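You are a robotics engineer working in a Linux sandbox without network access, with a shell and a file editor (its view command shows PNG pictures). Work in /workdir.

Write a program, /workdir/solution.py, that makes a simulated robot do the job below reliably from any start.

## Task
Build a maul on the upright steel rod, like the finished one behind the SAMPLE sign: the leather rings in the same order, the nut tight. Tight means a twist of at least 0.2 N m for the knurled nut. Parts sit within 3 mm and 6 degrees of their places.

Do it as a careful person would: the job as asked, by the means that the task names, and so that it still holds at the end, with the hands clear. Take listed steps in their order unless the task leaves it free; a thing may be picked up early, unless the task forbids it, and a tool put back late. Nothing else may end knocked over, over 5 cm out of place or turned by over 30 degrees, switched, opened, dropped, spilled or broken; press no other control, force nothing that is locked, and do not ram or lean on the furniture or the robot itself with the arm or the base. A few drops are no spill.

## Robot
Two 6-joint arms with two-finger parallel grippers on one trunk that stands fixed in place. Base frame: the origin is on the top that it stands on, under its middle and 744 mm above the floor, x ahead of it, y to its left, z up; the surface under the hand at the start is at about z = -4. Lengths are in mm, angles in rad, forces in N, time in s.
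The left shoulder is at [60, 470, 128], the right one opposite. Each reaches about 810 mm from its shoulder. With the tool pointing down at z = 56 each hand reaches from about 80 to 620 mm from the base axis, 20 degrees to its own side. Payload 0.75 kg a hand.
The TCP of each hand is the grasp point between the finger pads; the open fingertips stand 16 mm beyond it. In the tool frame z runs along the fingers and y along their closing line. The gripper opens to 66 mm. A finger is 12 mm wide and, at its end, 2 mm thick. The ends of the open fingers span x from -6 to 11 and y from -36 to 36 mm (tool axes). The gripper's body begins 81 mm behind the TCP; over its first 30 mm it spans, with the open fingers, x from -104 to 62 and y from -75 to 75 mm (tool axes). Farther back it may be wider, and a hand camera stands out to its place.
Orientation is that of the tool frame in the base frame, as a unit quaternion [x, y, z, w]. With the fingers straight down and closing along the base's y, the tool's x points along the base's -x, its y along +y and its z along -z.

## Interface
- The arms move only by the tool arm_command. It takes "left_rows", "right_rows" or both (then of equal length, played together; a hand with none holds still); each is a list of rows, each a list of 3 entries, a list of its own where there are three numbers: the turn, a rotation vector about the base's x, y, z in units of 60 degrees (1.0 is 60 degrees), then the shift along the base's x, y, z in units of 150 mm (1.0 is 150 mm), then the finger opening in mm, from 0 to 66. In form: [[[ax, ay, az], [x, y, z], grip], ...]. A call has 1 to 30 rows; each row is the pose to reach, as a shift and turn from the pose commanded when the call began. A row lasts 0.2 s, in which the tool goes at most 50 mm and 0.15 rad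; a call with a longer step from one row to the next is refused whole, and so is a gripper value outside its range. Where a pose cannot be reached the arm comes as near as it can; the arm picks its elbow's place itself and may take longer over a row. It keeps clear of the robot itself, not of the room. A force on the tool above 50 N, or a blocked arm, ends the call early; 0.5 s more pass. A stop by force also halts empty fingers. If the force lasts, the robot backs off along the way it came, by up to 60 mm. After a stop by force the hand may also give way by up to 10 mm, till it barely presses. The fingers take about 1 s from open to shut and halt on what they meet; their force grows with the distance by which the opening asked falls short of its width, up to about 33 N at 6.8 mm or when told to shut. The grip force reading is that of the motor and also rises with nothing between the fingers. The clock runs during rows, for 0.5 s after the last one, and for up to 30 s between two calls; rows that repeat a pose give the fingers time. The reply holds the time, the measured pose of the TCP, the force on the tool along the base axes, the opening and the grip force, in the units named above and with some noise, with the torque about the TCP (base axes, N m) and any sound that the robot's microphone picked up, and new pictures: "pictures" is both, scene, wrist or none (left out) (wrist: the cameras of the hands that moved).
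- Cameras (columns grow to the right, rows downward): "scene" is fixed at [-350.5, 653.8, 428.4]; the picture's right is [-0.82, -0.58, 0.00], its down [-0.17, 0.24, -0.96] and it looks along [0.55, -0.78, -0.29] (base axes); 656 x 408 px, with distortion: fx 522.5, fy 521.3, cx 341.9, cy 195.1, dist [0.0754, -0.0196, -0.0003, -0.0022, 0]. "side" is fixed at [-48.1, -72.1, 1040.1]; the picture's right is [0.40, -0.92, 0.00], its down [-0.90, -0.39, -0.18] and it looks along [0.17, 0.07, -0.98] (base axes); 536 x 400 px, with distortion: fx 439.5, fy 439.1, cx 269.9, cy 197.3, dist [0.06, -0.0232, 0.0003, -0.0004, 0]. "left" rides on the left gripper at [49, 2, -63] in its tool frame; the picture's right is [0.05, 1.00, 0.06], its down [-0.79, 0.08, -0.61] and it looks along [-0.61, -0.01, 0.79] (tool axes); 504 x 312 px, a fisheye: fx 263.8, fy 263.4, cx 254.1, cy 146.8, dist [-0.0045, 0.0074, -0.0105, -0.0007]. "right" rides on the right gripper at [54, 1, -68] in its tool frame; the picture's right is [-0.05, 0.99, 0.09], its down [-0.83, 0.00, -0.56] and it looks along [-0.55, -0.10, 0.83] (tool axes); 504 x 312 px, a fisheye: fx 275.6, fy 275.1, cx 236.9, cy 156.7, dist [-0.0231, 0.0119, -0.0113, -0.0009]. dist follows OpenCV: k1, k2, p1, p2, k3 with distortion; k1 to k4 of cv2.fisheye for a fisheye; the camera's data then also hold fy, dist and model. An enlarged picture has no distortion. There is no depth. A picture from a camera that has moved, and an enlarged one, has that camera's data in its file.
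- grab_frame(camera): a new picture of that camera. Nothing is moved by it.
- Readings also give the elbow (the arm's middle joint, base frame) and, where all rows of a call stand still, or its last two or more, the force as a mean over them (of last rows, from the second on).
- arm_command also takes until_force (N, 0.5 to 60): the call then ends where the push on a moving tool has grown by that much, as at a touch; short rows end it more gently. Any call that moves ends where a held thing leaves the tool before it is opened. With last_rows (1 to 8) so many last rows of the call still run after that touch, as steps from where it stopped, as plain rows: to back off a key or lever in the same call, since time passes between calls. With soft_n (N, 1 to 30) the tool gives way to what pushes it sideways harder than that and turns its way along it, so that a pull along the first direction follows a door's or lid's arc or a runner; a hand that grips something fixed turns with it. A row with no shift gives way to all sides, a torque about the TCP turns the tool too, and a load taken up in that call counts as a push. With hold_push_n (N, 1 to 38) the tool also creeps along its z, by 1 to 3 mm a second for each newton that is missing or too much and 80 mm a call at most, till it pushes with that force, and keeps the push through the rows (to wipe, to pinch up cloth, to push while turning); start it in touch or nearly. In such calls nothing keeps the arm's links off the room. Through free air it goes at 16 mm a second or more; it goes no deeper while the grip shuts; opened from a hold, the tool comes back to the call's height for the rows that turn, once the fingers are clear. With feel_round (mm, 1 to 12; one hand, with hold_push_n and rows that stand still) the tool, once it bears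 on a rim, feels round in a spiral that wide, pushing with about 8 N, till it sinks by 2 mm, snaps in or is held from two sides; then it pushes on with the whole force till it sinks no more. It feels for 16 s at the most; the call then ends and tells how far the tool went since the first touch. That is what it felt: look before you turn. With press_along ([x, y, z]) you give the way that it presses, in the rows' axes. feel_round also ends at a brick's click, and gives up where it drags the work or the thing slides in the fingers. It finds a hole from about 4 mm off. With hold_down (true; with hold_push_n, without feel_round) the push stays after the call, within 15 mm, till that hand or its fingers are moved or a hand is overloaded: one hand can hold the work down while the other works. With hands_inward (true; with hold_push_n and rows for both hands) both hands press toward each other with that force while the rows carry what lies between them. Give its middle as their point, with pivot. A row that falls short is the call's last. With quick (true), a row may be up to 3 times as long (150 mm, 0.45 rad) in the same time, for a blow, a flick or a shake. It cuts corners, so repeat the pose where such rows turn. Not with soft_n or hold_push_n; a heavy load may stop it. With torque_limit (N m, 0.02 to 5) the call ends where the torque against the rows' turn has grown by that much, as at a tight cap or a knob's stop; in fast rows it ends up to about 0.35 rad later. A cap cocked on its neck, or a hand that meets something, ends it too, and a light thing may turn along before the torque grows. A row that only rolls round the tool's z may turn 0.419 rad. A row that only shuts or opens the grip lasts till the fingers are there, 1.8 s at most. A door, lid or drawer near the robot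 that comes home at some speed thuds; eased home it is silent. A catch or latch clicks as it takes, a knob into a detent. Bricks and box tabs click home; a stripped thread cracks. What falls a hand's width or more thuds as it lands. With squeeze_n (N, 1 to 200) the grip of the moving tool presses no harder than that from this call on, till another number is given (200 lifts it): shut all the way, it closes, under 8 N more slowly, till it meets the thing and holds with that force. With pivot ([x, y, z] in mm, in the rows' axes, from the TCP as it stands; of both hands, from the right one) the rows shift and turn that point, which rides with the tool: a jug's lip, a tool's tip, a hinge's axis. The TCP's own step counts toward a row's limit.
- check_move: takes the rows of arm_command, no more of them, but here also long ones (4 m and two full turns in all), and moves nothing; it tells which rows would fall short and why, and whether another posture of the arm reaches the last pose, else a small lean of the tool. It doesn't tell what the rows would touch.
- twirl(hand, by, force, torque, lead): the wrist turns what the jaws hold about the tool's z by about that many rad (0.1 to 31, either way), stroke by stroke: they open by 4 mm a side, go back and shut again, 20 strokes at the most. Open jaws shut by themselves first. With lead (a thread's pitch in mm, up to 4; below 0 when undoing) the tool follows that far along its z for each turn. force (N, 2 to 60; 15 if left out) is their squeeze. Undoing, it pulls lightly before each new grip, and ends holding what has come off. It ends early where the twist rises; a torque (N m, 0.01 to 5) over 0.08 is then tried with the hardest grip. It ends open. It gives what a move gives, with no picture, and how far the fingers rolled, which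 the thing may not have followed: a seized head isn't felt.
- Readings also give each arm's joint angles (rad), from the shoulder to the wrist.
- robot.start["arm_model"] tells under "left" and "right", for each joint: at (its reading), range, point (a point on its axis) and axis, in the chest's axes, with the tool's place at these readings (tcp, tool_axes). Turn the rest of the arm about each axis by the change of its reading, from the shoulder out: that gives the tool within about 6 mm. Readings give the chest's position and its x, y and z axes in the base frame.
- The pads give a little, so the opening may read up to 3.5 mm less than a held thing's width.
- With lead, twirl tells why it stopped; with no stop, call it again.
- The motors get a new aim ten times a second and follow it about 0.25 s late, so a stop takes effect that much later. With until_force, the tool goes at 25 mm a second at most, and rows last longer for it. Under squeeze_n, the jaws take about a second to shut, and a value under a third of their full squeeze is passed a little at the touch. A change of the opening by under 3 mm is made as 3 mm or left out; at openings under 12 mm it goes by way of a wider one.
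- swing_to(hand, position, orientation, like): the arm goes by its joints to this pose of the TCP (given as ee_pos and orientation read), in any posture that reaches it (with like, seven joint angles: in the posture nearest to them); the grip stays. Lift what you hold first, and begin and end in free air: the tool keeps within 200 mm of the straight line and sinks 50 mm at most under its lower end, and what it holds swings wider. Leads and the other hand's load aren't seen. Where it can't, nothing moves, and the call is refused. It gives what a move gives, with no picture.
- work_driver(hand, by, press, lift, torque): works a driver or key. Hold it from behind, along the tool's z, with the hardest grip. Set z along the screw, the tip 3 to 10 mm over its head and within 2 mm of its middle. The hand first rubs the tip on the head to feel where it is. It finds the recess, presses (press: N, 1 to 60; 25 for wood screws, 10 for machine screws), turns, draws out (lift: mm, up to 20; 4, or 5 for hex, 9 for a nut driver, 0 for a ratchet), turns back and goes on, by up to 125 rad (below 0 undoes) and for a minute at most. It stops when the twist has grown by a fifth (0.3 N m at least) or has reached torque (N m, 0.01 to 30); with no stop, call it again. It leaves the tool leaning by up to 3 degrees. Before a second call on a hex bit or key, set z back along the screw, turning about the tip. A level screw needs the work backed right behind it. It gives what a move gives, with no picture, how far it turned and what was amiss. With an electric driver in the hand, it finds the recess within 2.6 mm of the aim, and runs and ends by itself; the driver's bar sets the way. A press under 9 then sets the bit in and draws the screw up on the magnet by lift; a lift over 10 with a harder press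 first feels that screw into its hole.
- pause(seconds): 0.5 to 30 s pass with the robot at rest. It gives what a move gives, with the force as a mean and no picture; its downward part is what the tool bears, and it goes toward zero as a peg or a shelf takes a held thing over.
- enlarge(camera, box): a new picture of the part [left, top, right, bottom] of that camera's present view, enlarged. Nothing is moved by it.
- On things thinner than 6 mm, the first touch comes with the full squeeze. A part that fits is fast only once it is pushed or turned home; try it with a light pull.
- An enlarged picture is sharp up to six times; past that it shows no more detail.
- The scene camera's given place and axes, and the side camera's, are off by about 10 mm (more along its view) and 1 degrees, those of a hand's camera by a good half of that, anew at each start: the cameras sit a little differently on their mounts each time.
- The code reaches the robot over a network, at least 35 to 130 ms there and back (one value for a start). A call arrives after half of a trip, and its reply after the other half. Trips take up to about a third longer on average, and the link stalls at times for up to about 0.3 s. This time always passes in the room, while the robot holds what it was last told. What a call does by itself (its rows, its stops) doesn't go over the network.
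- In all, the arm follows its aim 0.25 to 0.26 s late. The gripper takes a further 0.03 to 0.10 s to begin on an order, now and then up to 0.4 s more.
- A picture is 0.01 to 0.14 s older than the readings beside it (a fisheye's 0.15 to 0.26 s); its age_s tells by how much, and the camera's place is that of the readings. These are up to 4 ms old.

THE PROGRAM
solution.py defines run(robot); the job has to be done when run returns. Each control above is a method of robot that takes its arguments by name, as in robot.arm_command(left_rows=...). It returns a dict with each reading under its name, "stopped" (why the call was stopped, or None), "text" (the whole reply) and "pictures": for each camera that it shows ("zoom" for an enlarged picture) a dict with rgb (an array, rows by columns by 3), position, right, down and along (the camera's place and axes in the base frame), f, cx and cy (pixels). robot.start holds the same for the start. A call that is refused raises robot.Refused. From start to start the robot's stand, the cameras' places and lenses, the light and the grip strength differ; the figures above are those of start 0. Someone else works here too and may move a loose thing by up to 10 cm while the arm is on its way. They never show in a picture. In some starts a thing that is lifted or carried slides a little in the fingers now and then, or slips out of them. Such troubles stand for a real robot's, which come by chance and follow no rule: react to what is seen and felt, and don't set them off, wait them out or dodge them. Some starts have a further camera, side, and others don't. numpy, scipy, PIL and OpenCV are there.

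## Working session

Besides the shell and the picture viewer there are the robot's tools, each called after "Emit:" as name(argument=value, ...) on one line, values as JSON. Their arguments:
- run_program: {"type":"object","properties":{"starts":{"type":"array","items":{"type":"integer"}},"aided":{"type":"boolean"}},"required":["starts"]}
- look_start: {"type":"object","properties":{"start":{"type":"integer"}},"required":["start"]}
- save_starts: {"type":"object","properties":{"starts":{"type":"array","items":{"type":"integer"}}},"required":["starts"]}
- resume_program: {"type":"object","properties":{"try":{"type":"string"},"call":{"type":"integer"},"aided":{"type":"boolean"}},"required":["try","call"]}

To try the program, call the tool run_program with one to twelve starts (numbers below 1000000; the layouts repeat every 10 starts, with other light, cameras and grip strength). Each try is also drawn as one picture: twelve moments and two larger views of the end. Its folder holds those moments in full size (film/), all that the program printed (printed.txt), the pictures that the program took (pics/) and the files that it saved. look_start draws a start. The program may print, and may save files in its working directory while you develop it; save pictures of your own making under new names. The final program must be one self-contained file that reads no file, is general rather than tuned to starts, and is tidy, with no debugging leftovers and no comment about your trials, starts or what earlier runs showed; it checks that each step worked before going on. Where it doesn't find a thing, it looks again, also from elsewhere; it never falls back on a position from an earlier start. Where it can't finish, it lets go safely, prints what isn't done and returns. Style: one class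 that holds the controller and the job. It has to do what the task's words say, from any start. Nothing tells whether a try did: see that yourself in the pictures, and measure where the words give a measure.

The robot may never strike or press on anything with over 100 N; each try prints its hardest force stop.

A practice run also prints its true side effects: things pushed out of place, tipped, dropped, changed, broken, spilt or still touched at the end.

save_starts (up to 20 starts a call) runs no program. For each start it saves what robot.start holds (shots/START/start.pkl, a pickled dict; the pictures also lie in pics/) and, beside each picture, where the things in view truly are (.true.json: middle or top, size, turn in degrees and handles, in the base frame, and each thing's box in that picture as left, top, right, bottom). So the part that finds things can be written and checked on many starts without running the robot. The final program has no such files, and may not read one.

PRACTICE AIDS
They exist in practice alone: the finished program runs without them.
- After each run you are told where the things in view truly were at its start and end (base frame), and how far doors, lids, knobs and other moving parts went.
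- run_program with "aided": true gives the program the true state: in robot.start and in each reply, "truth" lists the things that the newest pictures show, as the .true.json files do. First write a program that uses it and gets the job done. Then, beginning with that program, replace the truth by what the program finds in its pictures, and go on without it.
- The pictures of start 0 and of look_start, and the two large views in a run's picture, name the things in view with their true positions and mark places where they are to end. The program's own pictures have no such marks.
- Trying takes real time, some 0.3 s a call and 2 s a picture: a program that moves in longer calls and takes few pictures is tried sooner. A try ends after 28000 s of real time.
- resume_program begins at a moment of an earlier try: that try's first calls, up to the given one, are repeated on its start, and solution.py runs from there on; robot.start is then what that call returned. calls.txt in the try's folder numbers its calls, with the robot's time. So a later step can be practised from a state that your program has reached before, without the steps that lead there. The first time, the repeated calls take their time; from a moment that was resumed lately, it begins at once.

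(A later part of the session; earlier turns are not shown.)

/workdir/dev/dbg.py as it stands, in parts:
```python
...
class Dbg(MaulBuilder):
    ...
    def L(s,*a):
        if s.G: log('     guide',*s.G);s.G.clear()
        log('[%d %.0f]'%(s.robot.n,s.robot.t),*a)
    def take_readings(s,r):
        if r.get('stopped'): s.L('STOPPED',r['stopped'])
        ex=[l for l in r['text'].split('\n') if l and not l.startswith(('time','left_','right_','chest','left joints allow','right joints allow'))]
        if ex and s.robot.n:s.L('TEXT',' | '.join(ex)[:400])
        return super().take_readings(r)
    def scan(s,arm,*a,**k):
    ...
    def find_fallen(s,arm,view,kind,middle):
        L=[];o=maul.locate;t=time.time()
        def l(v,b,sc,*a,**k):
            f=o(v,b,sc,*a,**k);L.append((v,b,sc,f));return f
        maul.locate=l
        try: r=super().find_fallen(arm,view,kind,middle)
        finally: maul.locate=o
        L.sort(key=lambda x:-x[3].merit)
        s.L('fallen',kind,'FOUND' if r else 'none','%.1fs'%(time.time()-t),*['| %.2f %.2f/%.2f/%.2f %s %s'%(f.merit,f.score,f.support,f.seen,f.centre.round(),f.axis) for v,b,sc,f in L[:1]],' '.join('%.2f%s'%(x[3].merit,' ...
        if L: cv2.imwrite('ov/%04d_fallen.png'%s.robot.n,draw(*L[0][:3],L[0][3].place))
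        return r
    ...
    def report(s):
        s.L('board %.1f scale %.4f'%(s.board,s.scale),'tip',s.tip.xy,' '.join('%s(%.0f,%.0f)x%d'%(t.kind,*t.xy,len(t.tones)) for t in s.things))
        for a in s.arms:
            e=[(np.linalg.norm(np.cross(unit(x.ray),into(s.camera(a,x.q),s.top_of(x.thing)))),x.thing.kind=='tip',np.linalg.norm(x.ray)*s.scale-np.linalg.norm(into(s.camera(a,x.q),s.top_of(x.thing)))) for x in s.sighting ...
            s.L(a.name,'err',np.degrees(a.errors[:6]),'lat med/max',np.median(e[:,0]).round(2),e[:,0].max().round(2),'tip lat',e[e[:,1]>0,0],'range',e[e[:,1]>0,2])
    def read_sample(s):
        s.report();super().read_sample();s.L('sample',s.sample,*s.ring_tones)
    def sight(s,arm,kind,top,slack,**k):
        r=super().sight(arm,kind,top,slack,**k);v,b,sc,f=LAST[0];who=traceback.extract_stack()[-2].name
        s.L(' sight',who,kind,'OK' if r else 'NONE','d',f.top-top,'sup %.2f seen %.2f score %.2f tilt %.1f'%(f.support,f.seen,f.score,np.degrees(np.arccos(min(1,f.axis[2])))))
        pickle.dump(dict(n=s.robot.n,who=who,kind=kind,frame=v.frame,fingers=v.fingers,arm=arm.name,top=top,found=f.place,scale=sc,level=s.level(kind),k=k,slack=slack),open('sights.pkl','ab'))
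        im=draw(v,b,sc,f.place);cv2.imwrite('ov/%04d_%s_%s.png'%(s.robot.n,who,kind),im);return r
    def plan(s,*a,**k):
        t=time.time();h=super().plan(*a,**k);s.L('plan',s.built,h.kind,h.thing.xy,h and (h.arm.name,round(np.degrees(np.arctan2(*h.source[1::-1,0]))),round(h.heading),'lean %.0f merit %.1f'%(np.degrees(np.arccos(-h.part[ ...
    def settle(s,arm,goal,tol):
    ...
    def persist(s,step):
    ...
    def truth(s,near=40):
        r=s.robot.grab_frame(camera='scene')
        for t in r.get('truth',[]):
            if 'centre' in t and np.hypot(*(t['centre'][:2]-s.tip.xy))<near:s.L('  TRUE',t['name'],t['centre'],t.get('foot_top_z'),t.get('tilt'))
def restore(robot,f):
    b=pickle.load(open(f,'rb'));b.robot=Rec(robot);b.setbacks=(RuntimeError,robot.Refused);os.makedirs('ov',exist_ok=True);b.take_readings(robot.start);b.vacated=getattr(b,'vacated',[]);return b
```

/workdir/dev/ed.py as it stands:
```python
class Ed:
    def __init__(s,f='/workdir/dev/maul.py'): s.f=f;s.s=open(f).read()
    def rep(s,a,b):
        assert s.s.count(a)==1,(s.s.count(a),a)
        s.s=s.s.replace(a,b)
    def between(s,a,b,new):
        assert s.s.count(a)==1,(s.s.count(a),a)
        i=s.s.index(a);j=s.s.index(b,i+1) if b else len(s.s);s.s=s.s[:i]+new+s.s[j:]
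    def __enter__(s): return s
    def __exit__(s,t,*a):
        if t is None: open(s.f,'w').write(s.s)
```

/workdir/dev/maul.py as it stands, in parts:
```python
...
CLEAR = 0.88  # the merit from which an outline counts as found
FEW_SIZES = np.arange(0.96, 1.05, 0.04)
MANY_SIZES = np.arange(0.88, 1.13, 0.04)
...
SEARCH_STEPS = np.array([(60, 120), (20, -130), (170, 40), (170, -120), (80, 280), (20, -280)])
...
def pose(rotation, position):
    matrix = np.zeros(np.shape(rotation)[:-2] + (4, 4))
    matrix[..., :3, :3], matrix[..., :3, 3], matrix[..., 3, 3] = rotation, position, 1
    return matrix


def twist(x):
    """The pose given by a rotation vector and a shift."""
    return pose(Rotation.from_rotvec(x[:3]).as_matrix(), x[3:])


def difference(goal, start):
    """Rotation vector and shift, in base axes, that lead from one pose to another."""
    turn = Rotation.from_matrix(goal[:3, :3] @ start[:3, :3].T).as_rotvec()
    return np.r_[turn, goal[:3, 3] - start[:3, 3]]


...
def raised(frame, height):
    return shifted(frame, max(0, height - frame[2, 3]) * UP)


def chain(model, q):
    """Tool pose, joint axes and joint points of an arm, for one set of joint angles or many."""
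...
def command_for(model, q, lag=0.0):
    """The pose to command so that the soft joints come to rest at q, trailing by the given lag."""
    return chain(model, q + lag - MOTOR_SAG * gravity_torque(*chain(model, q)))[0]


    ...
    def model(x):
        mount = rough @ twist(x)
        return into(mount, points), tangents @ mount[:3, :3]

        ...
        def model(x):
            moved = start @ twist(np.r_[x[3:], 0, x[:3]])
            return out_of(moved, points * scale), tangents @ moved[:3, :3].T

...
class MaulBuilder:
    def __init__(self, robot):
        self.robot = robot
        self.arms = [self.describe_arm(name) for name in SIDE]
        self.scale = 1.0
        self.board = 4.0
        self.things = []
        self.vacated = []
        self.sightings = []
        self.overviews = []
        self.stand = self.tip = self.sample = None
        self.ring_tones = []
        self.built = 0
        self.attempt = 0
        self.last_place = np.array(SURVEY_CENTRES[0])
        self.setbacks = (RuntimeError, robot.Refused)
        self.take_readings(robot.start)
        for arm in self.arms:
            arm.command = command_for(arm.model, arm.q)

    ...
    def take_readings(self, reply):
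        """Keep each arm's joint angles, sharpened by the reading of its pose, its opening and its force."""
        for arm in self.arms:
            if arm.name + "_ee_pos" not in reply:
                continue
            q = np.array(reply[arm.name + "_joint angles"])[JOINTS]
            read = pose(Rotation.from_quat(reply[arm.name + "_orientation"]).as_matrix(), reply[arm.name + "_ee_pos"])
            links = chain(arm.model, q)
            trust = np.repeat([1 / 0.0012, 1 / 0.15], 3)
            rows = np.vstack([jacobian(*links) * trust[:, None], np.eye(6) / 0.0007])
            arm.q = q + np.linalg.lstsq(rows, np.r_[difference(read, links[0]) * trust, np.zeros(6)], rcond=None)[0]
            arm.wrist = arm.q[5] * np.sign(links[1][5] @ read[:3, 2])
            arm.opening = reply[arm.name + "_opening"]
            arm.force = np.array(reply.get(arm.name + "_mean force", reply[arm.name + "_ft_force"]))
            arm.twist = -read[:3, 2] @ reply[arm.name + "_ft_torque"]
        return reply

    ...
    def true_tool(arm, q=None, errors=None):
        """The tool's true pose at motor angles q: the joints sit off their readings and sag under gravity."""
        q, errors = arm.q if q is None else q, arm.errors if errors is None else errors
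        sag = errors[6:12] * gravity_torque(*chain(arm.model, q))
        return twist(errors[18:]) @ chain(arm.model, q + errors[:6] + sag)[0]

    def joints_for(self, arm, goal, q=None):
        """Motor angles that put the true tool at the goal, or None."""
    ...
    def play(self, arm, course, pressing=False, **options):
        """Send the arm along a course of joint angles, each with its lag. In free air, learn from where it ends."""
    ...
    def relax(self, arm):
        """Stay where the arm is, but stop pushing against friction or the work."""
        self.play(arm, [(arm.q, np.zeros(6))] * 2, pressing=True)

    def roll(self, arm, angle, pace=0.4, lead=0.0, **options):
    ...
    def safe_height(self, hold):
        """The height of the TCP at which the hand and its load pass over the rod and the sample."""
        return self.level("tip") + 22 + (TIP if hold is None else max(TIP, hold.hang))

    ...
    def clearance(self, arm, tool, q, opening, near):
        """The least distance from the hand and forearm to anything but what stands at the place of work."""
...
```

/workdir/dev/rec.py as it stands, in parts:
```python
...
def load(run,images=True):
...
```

```bash
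cd /workdir/dev && python3 - <<'E'
from ed import Ed
with Ed() as e:
    e.between('''    def send(self, arm, commands''','''        arm.command = commands[-1]''','''    @staticmethod
    def rows(arm, commands):
        steps = [difference(command, arm.command) / np.repeat([np.radians(60), 150], 3) for command in commands]
        return {arm.name + "_rows": [[step[:3].tolist(), step[3:].tolist(), float(arm.grip)] for step in steps]}

    def barred(self, arm, q):
        """Whether the robot's own body keeps the arm from a posture."""
        command = command_for(arm.model, q)
        return "no clear posture" in self.robot.check_move(**self.rows(arm, [raised(command, 280), command]))["text"]

    def send(self, arm, commands, **options):
        """Command a pose for each row. Tells why the call was stopped, if it was."""
        reply = self.take_readings(self.robot.arm_command(**self.rows(arm, commands), **options))
''')
    e.rep('''                options.append(Record(heading=handy + turn, place=place, merit=min(room, 14) - 0.07 * abs(turn)))
        return max(options, key=merit, default=None)
''','''                options.append(Record(heading=handy + turn, place=place, q=q, merit=min(room, 14) - 0.07 * abs(turn)))
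        return next((best for best in sorted(options, key=merit)[::-1] if not self.barred(arm, best.q)), None)
''')
    e.rep('''                found.merit -= abs(found.axis[2] - axes[2, 2]) + abs(found.centre[2] - trial.centre[2]) / 100
                if found.seen > 0.7 and found.support > 0.7 and found.merit > CLEAR:
''','''                resting = abs(found.axis[2] - axes[2, 2]) < 0.2 and abs(found.centre[2] - trial.centre[2]) < 16
                if resting and found.seen > 0.7 and found.support > 0.78 and found.merit > CLEAR - 0.06:
''')
    e.rep('''        for middle in (self.last_place, *(self.stand.xy + step for step in SEARCH_STEPS)):
''','''        places = sorted(self.stand.xy + SEARCH_STEPS, key=lambda xy: np.linalg.norm(xy - self.last_place))
        for middle in (self.last_place, *places):
''')
    e.rep('''(80, 280), (20, -280)])''','''(80, 280), (20, -280), (170, -300)])''')
    e.rep('''            found = self.sight(arm, hold.kind, top, slack, sizes=MANY_SIZES, lean=0.1, axes=axes)
''','''            found = self.sight(arm, hold.kind, top, slack, MANY_SIZES if axes[2, 2] > 0.5 else [1], lean=0.1, axes=axes)
''')
E
cat > /workdir/solution.py <<'E'
import sys; sys.path.insert(0,'/workdir/dev')
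from dbg import *
def run(robot):
    s=os.getcwd().split('start')[-1]
    b=restore(robot,'/workdir/runs/026_start%s/state_%d.pkl'%(s,{'120':279,'103':267}[s]));b.__class__=Dbg
    maul.SEARCH_STEPS=maul.SEARCH_STEPS[-2:];maul.TRIES=3
    b.persist(b.add_part);b.truth(400)
E
```

```text
(no output)
```

Emit:
resume_program(try="026_start120", call=279)

```text
start 120: the program crashed; ended at 202 s after 38 calls; force stops 0; side effects: maul head was dropped, not set down; picture: runs/028_start120/film.png
truly, at the start (base frame, mm): maul head middle [141.0, -193.0, 42.0], turned 124.0 degrees; brass collar middle [56.0, -152.0, 13.0], turned -1.0 degrees; black leather ring middle [208.0, 119.0, 11.0], turned -89.0 degrees; tan leather ring middle [281.0, 106.0, 11.0], turned 172.0 degrees; undyed leather ring middle [307.0, 233.0, 11.0], turned -13.0 degrees; undyed leather ring middle [154.0, 214.0, 11.0], turned 173.0 degrees; tan leather ring middle [225.0, 258.0, 11.0], turned 93.0 degrees; black leather ring middle [140.0, 129.0, 11.0], turned -125.0 degrees; tan leather ring middle [174.0, 271.0, 11.0], turned 37.0 degrees; tan leather ring middle [230.0, 171.0, 11.0], turned 113.0 degrees; black leather ring middle [296.0, 172.0, 11.0], turned -70.0 degrees; steel pommel middle [82.0, -81.0, 10.0], turned -57.0 degrees; knurled nut middle [142.0, -120.0, 13.0], turned 61.0 degrees; finished maul middle [274.0, -76.0, 120.0], turned -105.0 degrees; maul rod middle [134.0, 27.0, 118.0], turned -105.0 degrees; maul job board middle [206.0, 7.0, 12.0], turned -105.0 degrees
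truly, at the end (base frame, mm): maul head middle [149.0, -261.0, 32.0], turned -165.0 degrees; brass collar middle [56.0, -152.0, 13.0], turned -1.0 degrees; black leather ring middle [208.0, 119.0, 11.0], turned -89.0 degrees; tan leather ring middle [281.0, 106.0, 11.0], turned 172.0 degrees; undyed leather ring middle [307.0, 233.0, 11.0], turned -13.0 degrees; undyed leather ring middle [154.0, 214.0, 11.0], turned 173.0 degrees; tan leather ring middle [225.0, 258.0, 11.0], turned 93.0 degrees; black leather ring middle [140.0, 129.0, 11.0], turned -125.0 degrees; tan leather ring middle [174.0, 271.0, 11.0], turned 37.0 degrees; tan leather ring middle [230.0, 171.0, 11.0], turned 113.0 degrees; black leather ring middle [296.0, 172.0, 11.0], turned -70.0 degrees; steel pommel middle [82.0, -81.0, 10.0], turned -57.0 degrees; knurled nut middle [142.0, -120.0, 13.0], turned 61.0 degrees; finished maul middle [274.0, -76.0, 120.0], turned -105.0 degrees; maul rod middle [134.0, 27.0, 118.0], turned -105.0 degrees; maul job board middle [206.0, 7.0, 12.0], turned -105.0 degrees
Traceback (most recent call last):
  File "solution.py", line 7, in run
    b.persist(b.add_part);b.truth(400)
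    ~~~~~~~~~^^^^^^^^^^^^
  File "/workdir/dev/dbg.py", line 92, in persist
    return super().persist(f)
           ~~~~~~~~~~~~~~~^^^
  File "/workdir/dev/maul.py", line 1228, in persist
    step()
    ~~~~^^
  File "/workdir/dev/dbg.py", line 90, in f
    try: step()
         ~~~~^^
  File "/workdir/dev/maul.py", line 1174, in add_part
    hold = self.plan(self.search(MAUL[self.built]))
                     ~~~~~~~~~~~^^^^^^^^^^^^^^^^^^
  File "/workdir/dev/maul.py", line 910, in search
    middle = self.turn_up(kind, fallen)
  File "/workdir/dev/maul.py", line 1072, in turn_up
    self.pick(hold)
    ~~~~~~~~~^^^^^^
  File "/workdir/dev/maul.py", line 1032, in pick
    found = self.sight(arm, hold.kind, top, slack, MANY_SIZES if axes[2, 2] > 0.5 else [1], lean=0.1, axes=axes)
TypeError: Dbg.sight() takes 5 positional arguments but 6 were given
```

Emit:
resume_program(try="026_start103", call=267)

```text
start 103: the program crashed; ended at 205 s after 101 calls; force stops 0; side effects: none; picture: runs/029_start103/film.png
truly, at the start (base frame, mm): maul head middle [222.0, -178.0, 44.0], turned -96.0 degrees; brass collar middle [130.0, -121.0, 14.0], turned -27.0 degrees; black leather ring middle [269.0, 222.0, 12.0], turned 160.0 degrees; tan leather ring middle [342.0, 258.0, 12.0], turned -105.0 degrees; undyed leather ring middle [339.0, 202.0, 12.0], turned 125.0 degrees; undyed leather ring middle [218.0, 230.0, 12.0], turned -64.0 degrees; tan leather ring middle [332.0, 142.0, 12.0], turned -156.0 degrees; black leather ring middle [269.0, 308.0, 12.0], turned 108.0 degrees; tan leather ring middle [201.0, 302.0, 12.0], turned -112.0 degrees; tan leather ring middle [190.0, 166.0, 12.0], turned -57.0 degrees; black leather ring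 middle [270.0, 169.0, 12.0], turned 50.0 degrees; steel pommel middle [156.0, -53.0, 11.0], turned -151.0 degrees; knurled nut middle [230.0, -56.0, 14.0], turned -168.0 degrees; finished maul middle [343.0, -30.0, 123.0], turned -100.0 degrees; maul rod middle [193.0, 62.0, 121.0], turned -100.0 degrees; maul job board middle [267.0, 49.0, 13.0], turned -100.0 degrees
truly, at the end (base frame, mm): maul head middle [303.0, -319.0, 24.0], turned -28.0 degrees; brass collar middle [130.0, -121.0, 14.0], turned -27.0 degrees; black leather ring middle [269.0, 222.0, 12.0], turned 160.0 degrees; tan leather ring middle [342.0, 258.0, 12.0], turned -105.0 degrees; undyed leather ring middle [339.0, 202.0, 12.0], turned 125.0 degrees; undyed leather ring middle [218.0, 230.0, 12.0], turned -64.0 degrees; tan leather ring middle [332.0, 142.0, 12.0], turned -156.0 degrees; black leather ring middle [269.0, 308.0, 12.0], turned 108.0 degrees; tan leather ring middle [201.0, 302.0, 12.0], turned -112.0 degrees; tan leather ring middle [190.0, 166.0, 12.0], turned -57.0 degrees; black leather ring middle [270.0, 169.0, 12.0], turned 50.0 degrees; steel pommel middle [156.0, -53.0, 11.0], turned -151.0 degrees; knurled nut middle [230.0, -56.0, 14.0], turned -168.0 degrees; granite stamping slab middle [435.0, -481.0, 22.0], turned -96.0 degrees; finished maul middle [343.0, -30.0, 123.0], turned -100.0 degrees; blue flannel middle [318.0, 488.0, 17.0], its own corners [[364.0, 472.0, -3.0], [301.0, 412.0, 5.0], [216.0, 455.0, -1.0], [344.0, 583.0, -3.0]], 23% lying open
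Traceback (most recent call last):
  File "solution.py", line 7, in run
    b.persist(b.add_part);b.truth(400)
    ~~~~~~~~~^^^^^^^^^^^^
  File "/workdir/dev/dbg.py", line 92, in persist
    return super().persist(f)
           ~~~~~~~~~~~~~~~^^^
  File "/workdir/dev/maul.py", line 1228, in persist
    step()
    ~~~~^^
  File "/workdir/dev/dbg.py", line 90, in f
    try: step()
         ~~~~^^
  File "/workdir/dev/maul.py", line 1174, in add_part
    hold = self.plan(self.search(MAUL[self.built]))
                     ~~~~~~~~~~~^^^^^^^^^^^^^^^^^^
  File "/workdir/dev/maul.py", line 910, in search
    middle = self.turn_up(kind, fallen)
  File "/workdir/dev/maul.py", line 1072, in turn_up
    self.pick(hold)
    ~~~~~~~~~^^^^^^
  File "/workdir/dev/maul.py", line 1032, in pick
    found = self.sight(arm, hold.kind, top, slack, MANY_SIZES if axes[2, 2] > 0.5 else [1], lean=0.1, axes=axes)
TypeError: Dbg.sight() takes 5 positional arguments but 6 were given
```

```bash
cd /workdir; for s in 120 103; do cut -c1-200 $(ls -d runs/*_start$s | tail -1)/dbg.txt | grep -v "scan \|fallen head none"; done
```

```text
[0 185] STEP add_part 0 attempt 0 real 1
[20 187] fallen head FOUND 6.2s | 1.11 0.63/0.96/1.00 [ 143. -261.   33.] [ 0.19 -0.98 -0.04] 1.11+ 1.10+ 0.99+ 0.95+ 0.78- 0.72- 0.71- 0.66-
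[36 187] plan_turn right lean 66 merit 11.9 to [ 133.56 -193.19   80.25] [0. 0. 1.]
[38 202] SETBACK TypeError('Dbg.sight() takes 5 positional arguments but 6 were given') ['f', 'add_part', 'search', 'turn_up', 'pick']
[0 161] STEP add_part 0 attempt 0 real 144
[80 186] fallen head FOUND 5.6s | 0.92 0.43/0.99/1.00 [ 305. -318.   22.] [-0.44 -0.9  -0.04] 0.92+ 0.77- 0.76+ 0.76+ 0.76- 0.75- 0.75- 0.74+
[98 186] plan_turn right lean 58 merit 14.0 to [ 221.86 -177.98   80.25] [0. 0. 1.]
[101 205] SETBACK TypeError('Dbg.sight() takes 5 positional arguments but 6 were given') ['f', 'add_part', 'search', 'turn_up', 'pick']
```

```bash
cd /workdir; python3 - <<'E'
import sys; sys.path.insert(0,'dev')
from ed import Ed
with Ed('/workdir/dev/dbg.py') as e:
    e.rep("""    def sight(s,arm,kind,top,slack,**k):
""","""    def sight(s,arm,kind,top,slack,sizes=FEW_SIZES,**k):
        k['sizes']=sizes
""")
    e.rep("""'%.2f%s'%(x[3].merit,""","""'%.2f/%.2f%s'%(x[3].merit,x[3].support,""")
E
```

```text
(no output)
```

Emit:
resume_program(try="026_start120", call=279)

```text
start 120: the program ran to its end; ended at 281 s after 99 calls; force stops 0; side effects: none; picture: runs/030_start120/film.png
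truly, at the start (base frame, mm): maul head middle [141.0, -193.0, 42.0], turned 124.0 degrees; brass collar middle [56.0, -152.0, 13.0], turned -1.0 degrees; black leather ring middle [208.0, 119.0, 11.0], turned -89.0 degrees; tan leather ring middle [281.0, 106.0, 11.0], turned 172.0 degrees; undyed leather ring middle [307.0, 233.0, 11.0], turned -13.0 degrees; undyed leather ring middle [154.0, 214.0, 11.0], turned 173.0 degrees; tan leather ring middle [225.0, 258.0, 11.0], turned 93.0 degrees; black leather ring middle [140.0, 129.0, 11.0], turned -125.0 degrees; tan leather ring middle [174.0, 271.0, 11.0], turned 37.0 degrees; tan leather ring middle [230.0, 171.0, 11.0], turned 113.0 degrees; black leather ring middle [296.0, 172.0, 11.0], turned -70.0 degrees; steel pommel middle [82.0, -81.0, 10.0], turned -57.0 degrees; knurled nut middle [142.0, -120.0, 13.0], turned 61.0 degrees; finished maul middle [274.0, -76.0, 120.0], turned -105.0 degrees; maul rod middle [134.0, 27.0, 118.0], turned -105.0 degrees; maul job board middle [206.0, 7.0, 12.0], turned -105.0 degrees
truly, at the end (base frame, mm): maul head middle [134.0, 26.0, 51.0], turned -34.0 degrees; brass collar middle [56.0, -152.0, 13.0], turned -1.0 degrees; black leather ring middle [208.0, 119.0, 11.0], turned -89.0 degrees; tan leather ring middle [281.0, 106.0, 11.0], turned 172.0 degrees; undyed leather ring middle [307.0, 233.0, 11.0], turned -13.0 degrees; undyed leather ring middle [154.0, 214.0, 11.0], turned 173.0 degrees; tan leather ring middle [225.0, 258.0, 11.0], turned 93.0 degrees; black leather ring middle [140.0, 129.0, 11.0], turned -125.0 degrees; tan leather ring middle [174.0, 271.0, 11.0], turned 37.0 degrees; tan leather ring middle [230.0, 171.0, 11.0], turned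 113.0 degrees; black leather ring middle [296.0, 172.0, 11.0], turned -70.0 degrees; steel pommel middle [82.0, -80.0, 10.0], turned -57.0 degrees; knurled nut middle [142.0, -120.0, 13.0], turned 61.0 degrees; maul rod middle [134.0, 26.0, 118.0], turned -105.0 degrees; maul job board middle [206.0, 8.0, 12.0], turned -105.0 degrees; finished maul middle [274.0, -76.0, 120.0], turned -105.0 degrees
```

Emit:
resume_program(try="026_start103", call=267)

```text
start 103: the program ran to its end; ended at 235 s after 124 calls; force stops 0; side effects: none; picture: runs/031_start103/film.png
truly, at the start (base frame, mm): maul head middle [222.0, -178.0, 44.0], turned -96.0 degrees; brass collar middle [130.0, -121.0, 14.0], turned -27.0 degrees; black leather ring middle [269.0, 222.0, 12.0], turned 160.0 degrees; tan leather ring middle [342.0, 258.0, 12.0], turned -105.0 degrees; undyed leather ring middle [339.0, 202.0, 12.0], turned 125.0 degrees; undyed leather ring middle [218.0, 230.0, 12.0], turned -64.0 degrees; tan leather ring middle [332.0, 142.0, 12.0], turned -156.0 degrees; black leather ring middle [269.0, 308.0, 12.0], turned 108.0 degrees; tan leather ring middle [201.0, 302.0, 12.0], turned -112.0 degrees; tan leather ring middle [190.0, 166.0, 12.0], turned -57.0 degrees; black leather ring middle [270.0, 169.0, 12.0], turned 50.0 degrees; steel pommel middle [156.0, -53.0, 11.0], turned -151.0 degrees; knurled nut middle [230.0, -56.0, 14.0], turned -168.0 degrees; finished maul middle [343.0, -30.0, 123.0], turned -100.0 degrees; maul rod middle [193.0, 62.0, 121.0], turned -100.0 degrees; maul job board middle [267.0, 49.0, 13.0], turned -100.0 degrees
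truly, at the end (base frame, mm): maul head middle [222.0, -180.0, 44.0], turned 170.0 degrees; brass collar middle [130.0, -121.0, 14.0], turned -27.0 degrees; black leather ring middle [269.0, 222.0, 12.0], turned 160.0 degrees; tan leather ring middle [342.0, 258.0, 12.0], turned -105.0 degrees; undyed leather ring middle [339.0, 202.0, 12.0], turned 125.0 degrees; undyed leather ring middle [218.0, 230.0, 12.0], turned -64.0 degrees; tan leather ring middle [332.0, 142.0, 12.0], turned -156.0 degrees; black leather ring middle [269.0, 308.0, 12.0], turned 108.0 degrees; tan leather ring middle [201.0, 302.0, 12.0], turned -112.0 degrees; tan leather ring middle [190.0, 166.0, 12.0], turned -57.0 degrees; black leather ring middle [270.0, 169.0, 12.0], turned 50.0 degrees; steel pommel middle [156.0, -53.0, 11.0], turned -151.0 degrees; knurled nut middle [230.0, -56.0, 14.0], turned -168.0 degrees; finished maul middle [343.0, -30.0, 123.0], turned -100.0 degrees; maul rod middle [193.0, 62.0, 121.0], turned -100.0 degrees; maul job board middle [267.0, 49.0, 13.0], turned -100.0 degrees
Setback: row 1 steps farther than a row can; nothing moved.
Setback: row 1 steps farther than a row can; nothing moved.
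Setback: row 1 steps farther than a row can; nothing moved.
```

```bash
cd /workdir; for s in 120 103; do cut -c1-200 $(ls -d runs/*_start$s | tail -1)/dbg.txt | grep -v "scan "; done
```

```text
[0 185] STEP add_part 0 attempt 0 real 1
[20 187] fallen head FOUND 6.0s | 1.12 0.63/0.97/1.00 [ 143. -261.   33.] [ 0.19 -0.98 -0.04] 1.12/0.97+ 1.10/0.97+ 0.99/0.98+ 0.95/0.97+ 0.79/0.56- 0.73/0.47- 0.71/0.41- 0.68/0.63+
[36 187] plan_turn right lean 66 merit 11.9 to [ 133.56 -193.19   80.25] [0. 0. 1.]
[39 202]  sight pick head OK d [ 0.21  0.11 -2.27] sup 0.99 seen 0.73 score 0.51 tilt 93.1
[40 204]  settle 1 [ 0.18 -0.21 -0.26] F [ 0.1 -0.9  1.8]
[41 204]  sight pick head OK d [0.66 0.36 0.07] sup 1.00 seen 0.69 score 0.43 tilt 93.0
[42 205] TEXT right hand out of reach, approached as far as the arm can: row 3 (row 3: the arm would meet the robot's body; short by 4.0 mm and 0.0 rad)
[47 211]  settle 6 [-0.13 -0.35  3.14] F [-0.9 -0.1  0.5]
[48 211]  sight pick head OK d [-0.12 -0.05  0.45] sup 0.98 seen 0.66 score 0.37 tilt 93.1
[51 215]  sight measure_hold head OK d [-0.01  0.43  0.31] sup 0.98 seen 0.55 score 0.36 tilt 92.5
[51 215]  hold [-13.74   0.07   7.17] change deg [ 0.02  2.66 -0.03] mm [ 0.51  0.07 -0.11] open 51.7 w 53.0
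[73 240] plan 0 head [ 128.97 -194.78] ('right', 76, 82, 'lean 30 merit 17.9') 1.3s
[75 247]  sight pick head OK d [ 0.72 -0.08 -0.09] sup 0.94 seen 0.89 score 0.62 tilt 0.3
[76 249]  settle 1 [ 0.59  0.1  -0.06] F [ 0.6 -0.5  1.7]
[77 249]  sight pick head OK d [0.05 0.25 0.24] sup 0.98 seen 0.85 score 0.54 tilt 0.3
[78 250]  settle 1 [0.14 0.42 0.41] F [1.1 0.5 2.8]
[79 250]  sight pick head OK d [0.17 0.19 0.02] sup 0.99 seen 0.84 score 0.44 tilt 0.2
[82 253]  sight measure_hold head OK d [0.06 0.15 0.36] sup 0.98 seen 0.72 score 0.41 tilt 0.3
[82 253]  hold [-5.93 -0.02  0.4 ] change deg [-0.1   0.14  0.06] mm [-0.32 -0.02 -0.23] open 52.0 w 53.0
[84 257]  sight measure_hold head OK d [-0.01  0.   -0.01] sup 0.99 seen 0.72 score 0.36 tilt 0.3
[84 257]  hold [-5.93 -0.01  0.41] change deg [-0.01  0.06  0.  ] mm [0.   0.01 0.01] open 52.0 w 53.0
     guide 12:(0.6 1.5 -1.9|2) 7:(0.1 -0.3 -0.5|2) 4:(0.2 -0.4 -0.0|2) -8:(0.3 0.0 0.3|0) -30:(-0.1 -0.1 -0.3|0) -53:(-0.3 -0.4 0.0|-1) -75:(0.4 -0.1 1.4|-0) -97:(0.6 -0.3 2.5|0) -119:(0.2 -0.5 0.9|-0
[98 280]  sight check_seat head OK d [ 0.89 -1.28 -0.61] sup 0.86 seen 0.80 score 0.43 tilt 0.0
[0 161] STEP add_part 0 attempt 0 real 1
[23 164] fallen head none 5.8s | 0.81 0.43/0.76/0.66 [ 146. -273.   32.] [-0.17 -0.99  0.03] 0.81/0.76+ 0.80/0.78+ 0.79/0.70- 0.79/0.66- 0.79/0.67- 0.79/0.75+ 0.77/0.68- 0.75/0.58-
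[40 171] fallen head none 5.2s | 0.67 0.47/0.40/1.00 [ 211. -268.   33.] [ 0.99 -0.13  0.01] 0.67/0.40+ 0.62/0.37+ 0.61/0.36- 0.61/0.35- 0.60/0.28+ 0.58/0.29- 0.57/0.35- 0.56/0.28-
[60 179] fallen head none 4.7s | 0.69 0.50/0.39/1.00 [ 224. -278.   34.] [ 0.99 -0.15 -0.01] 0.69/0.39+ 0.68/0.57+ 0.66/0.37+ 0.64/0.35- 0.64/0.35- 0.64/0.36+ 0.64/0.35- 0.63/0.43+
[80 186] fallen head FOUND 5.3s | 0.94 0.44/1.00/1.00 [ 305. -318.   22.] [-0.44 -0.9  -0.04] 0.94/1.00+ 0.92/0.99+ 0.91/0.98+ 0.78/0.54- 0.76/0.51- 0.76/0.46- 0.75/0.45- 0.75/0.60+
[98 186] plan_turn right lean 58 merit 14.0 to [ 221.86 -177.98   80.25] [0. 0. 1.]
[102 205]  sight pick head OK d [-0.34  1.35 -0.87] sup 0.99 seen 0.71 score 0.44 tilt 92.3
[103 207]  settle 1 [-0.31 -0.2  -0.77] F [ 1.1 -0.5  2. ]
[104 207]  sight pick head OK d [-0.65 -0.06 -2.19] sup 0.73 seen 0.67 score 0.34 tilt 95.6
[110 214]  settle 6 [-1.76  1.14 -0.31] F [-12.9  -0.5   1.3]
[111 214]  sight pick head OK d [0.13 0.57 0.4 ] sup 0.70 seen 0.57 score 0.33 tilt 96.6
[114 218]  sight measure_hold head OK d [1.1  0.   0.82] sup 0.98 seen 0.52 score 0.29 tilt 91.7
[114 218]  hold [-10.79   1.01   1.6 ] change deg [ 1.48  1.83 -2.51] mm [ 0.83  1.01 -0.45] open 53.1 w 53.9
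[120 235] TEXT right hand out of reach, approached as far as the arm can: row 5 (row 5: the arm can't take that pose from this posture; short by 10.0 mm and 0.0 rad)
[120 235] SETBACK Refused('row 1 steps farther than a row can; nothing moved') ['f', 'add_part', 'search', 'overview', 'travel', 'move', 'play', 'send', 'f', 'call', '_answer']
[120 235] STEP add_part 0 attempt 1 real 130
[120 235] SETBACK Refused('row 1 steps farther than a row can; nothing moved') ['f', 'add_part', 'search', 'overview', 'travel', 'move', 'play', 'send', 'f', 'call', '_answer']
[120 235] STEP add_part 0 attempt 2 real 130
[120 235] SETBACK Refused('row 1 steps farther than a row can; nothing moved') ['f', 'add_part', 'search', 'overview', 'travel', 'move', 'play', 'send', 'f', 'call', '_answer']
```

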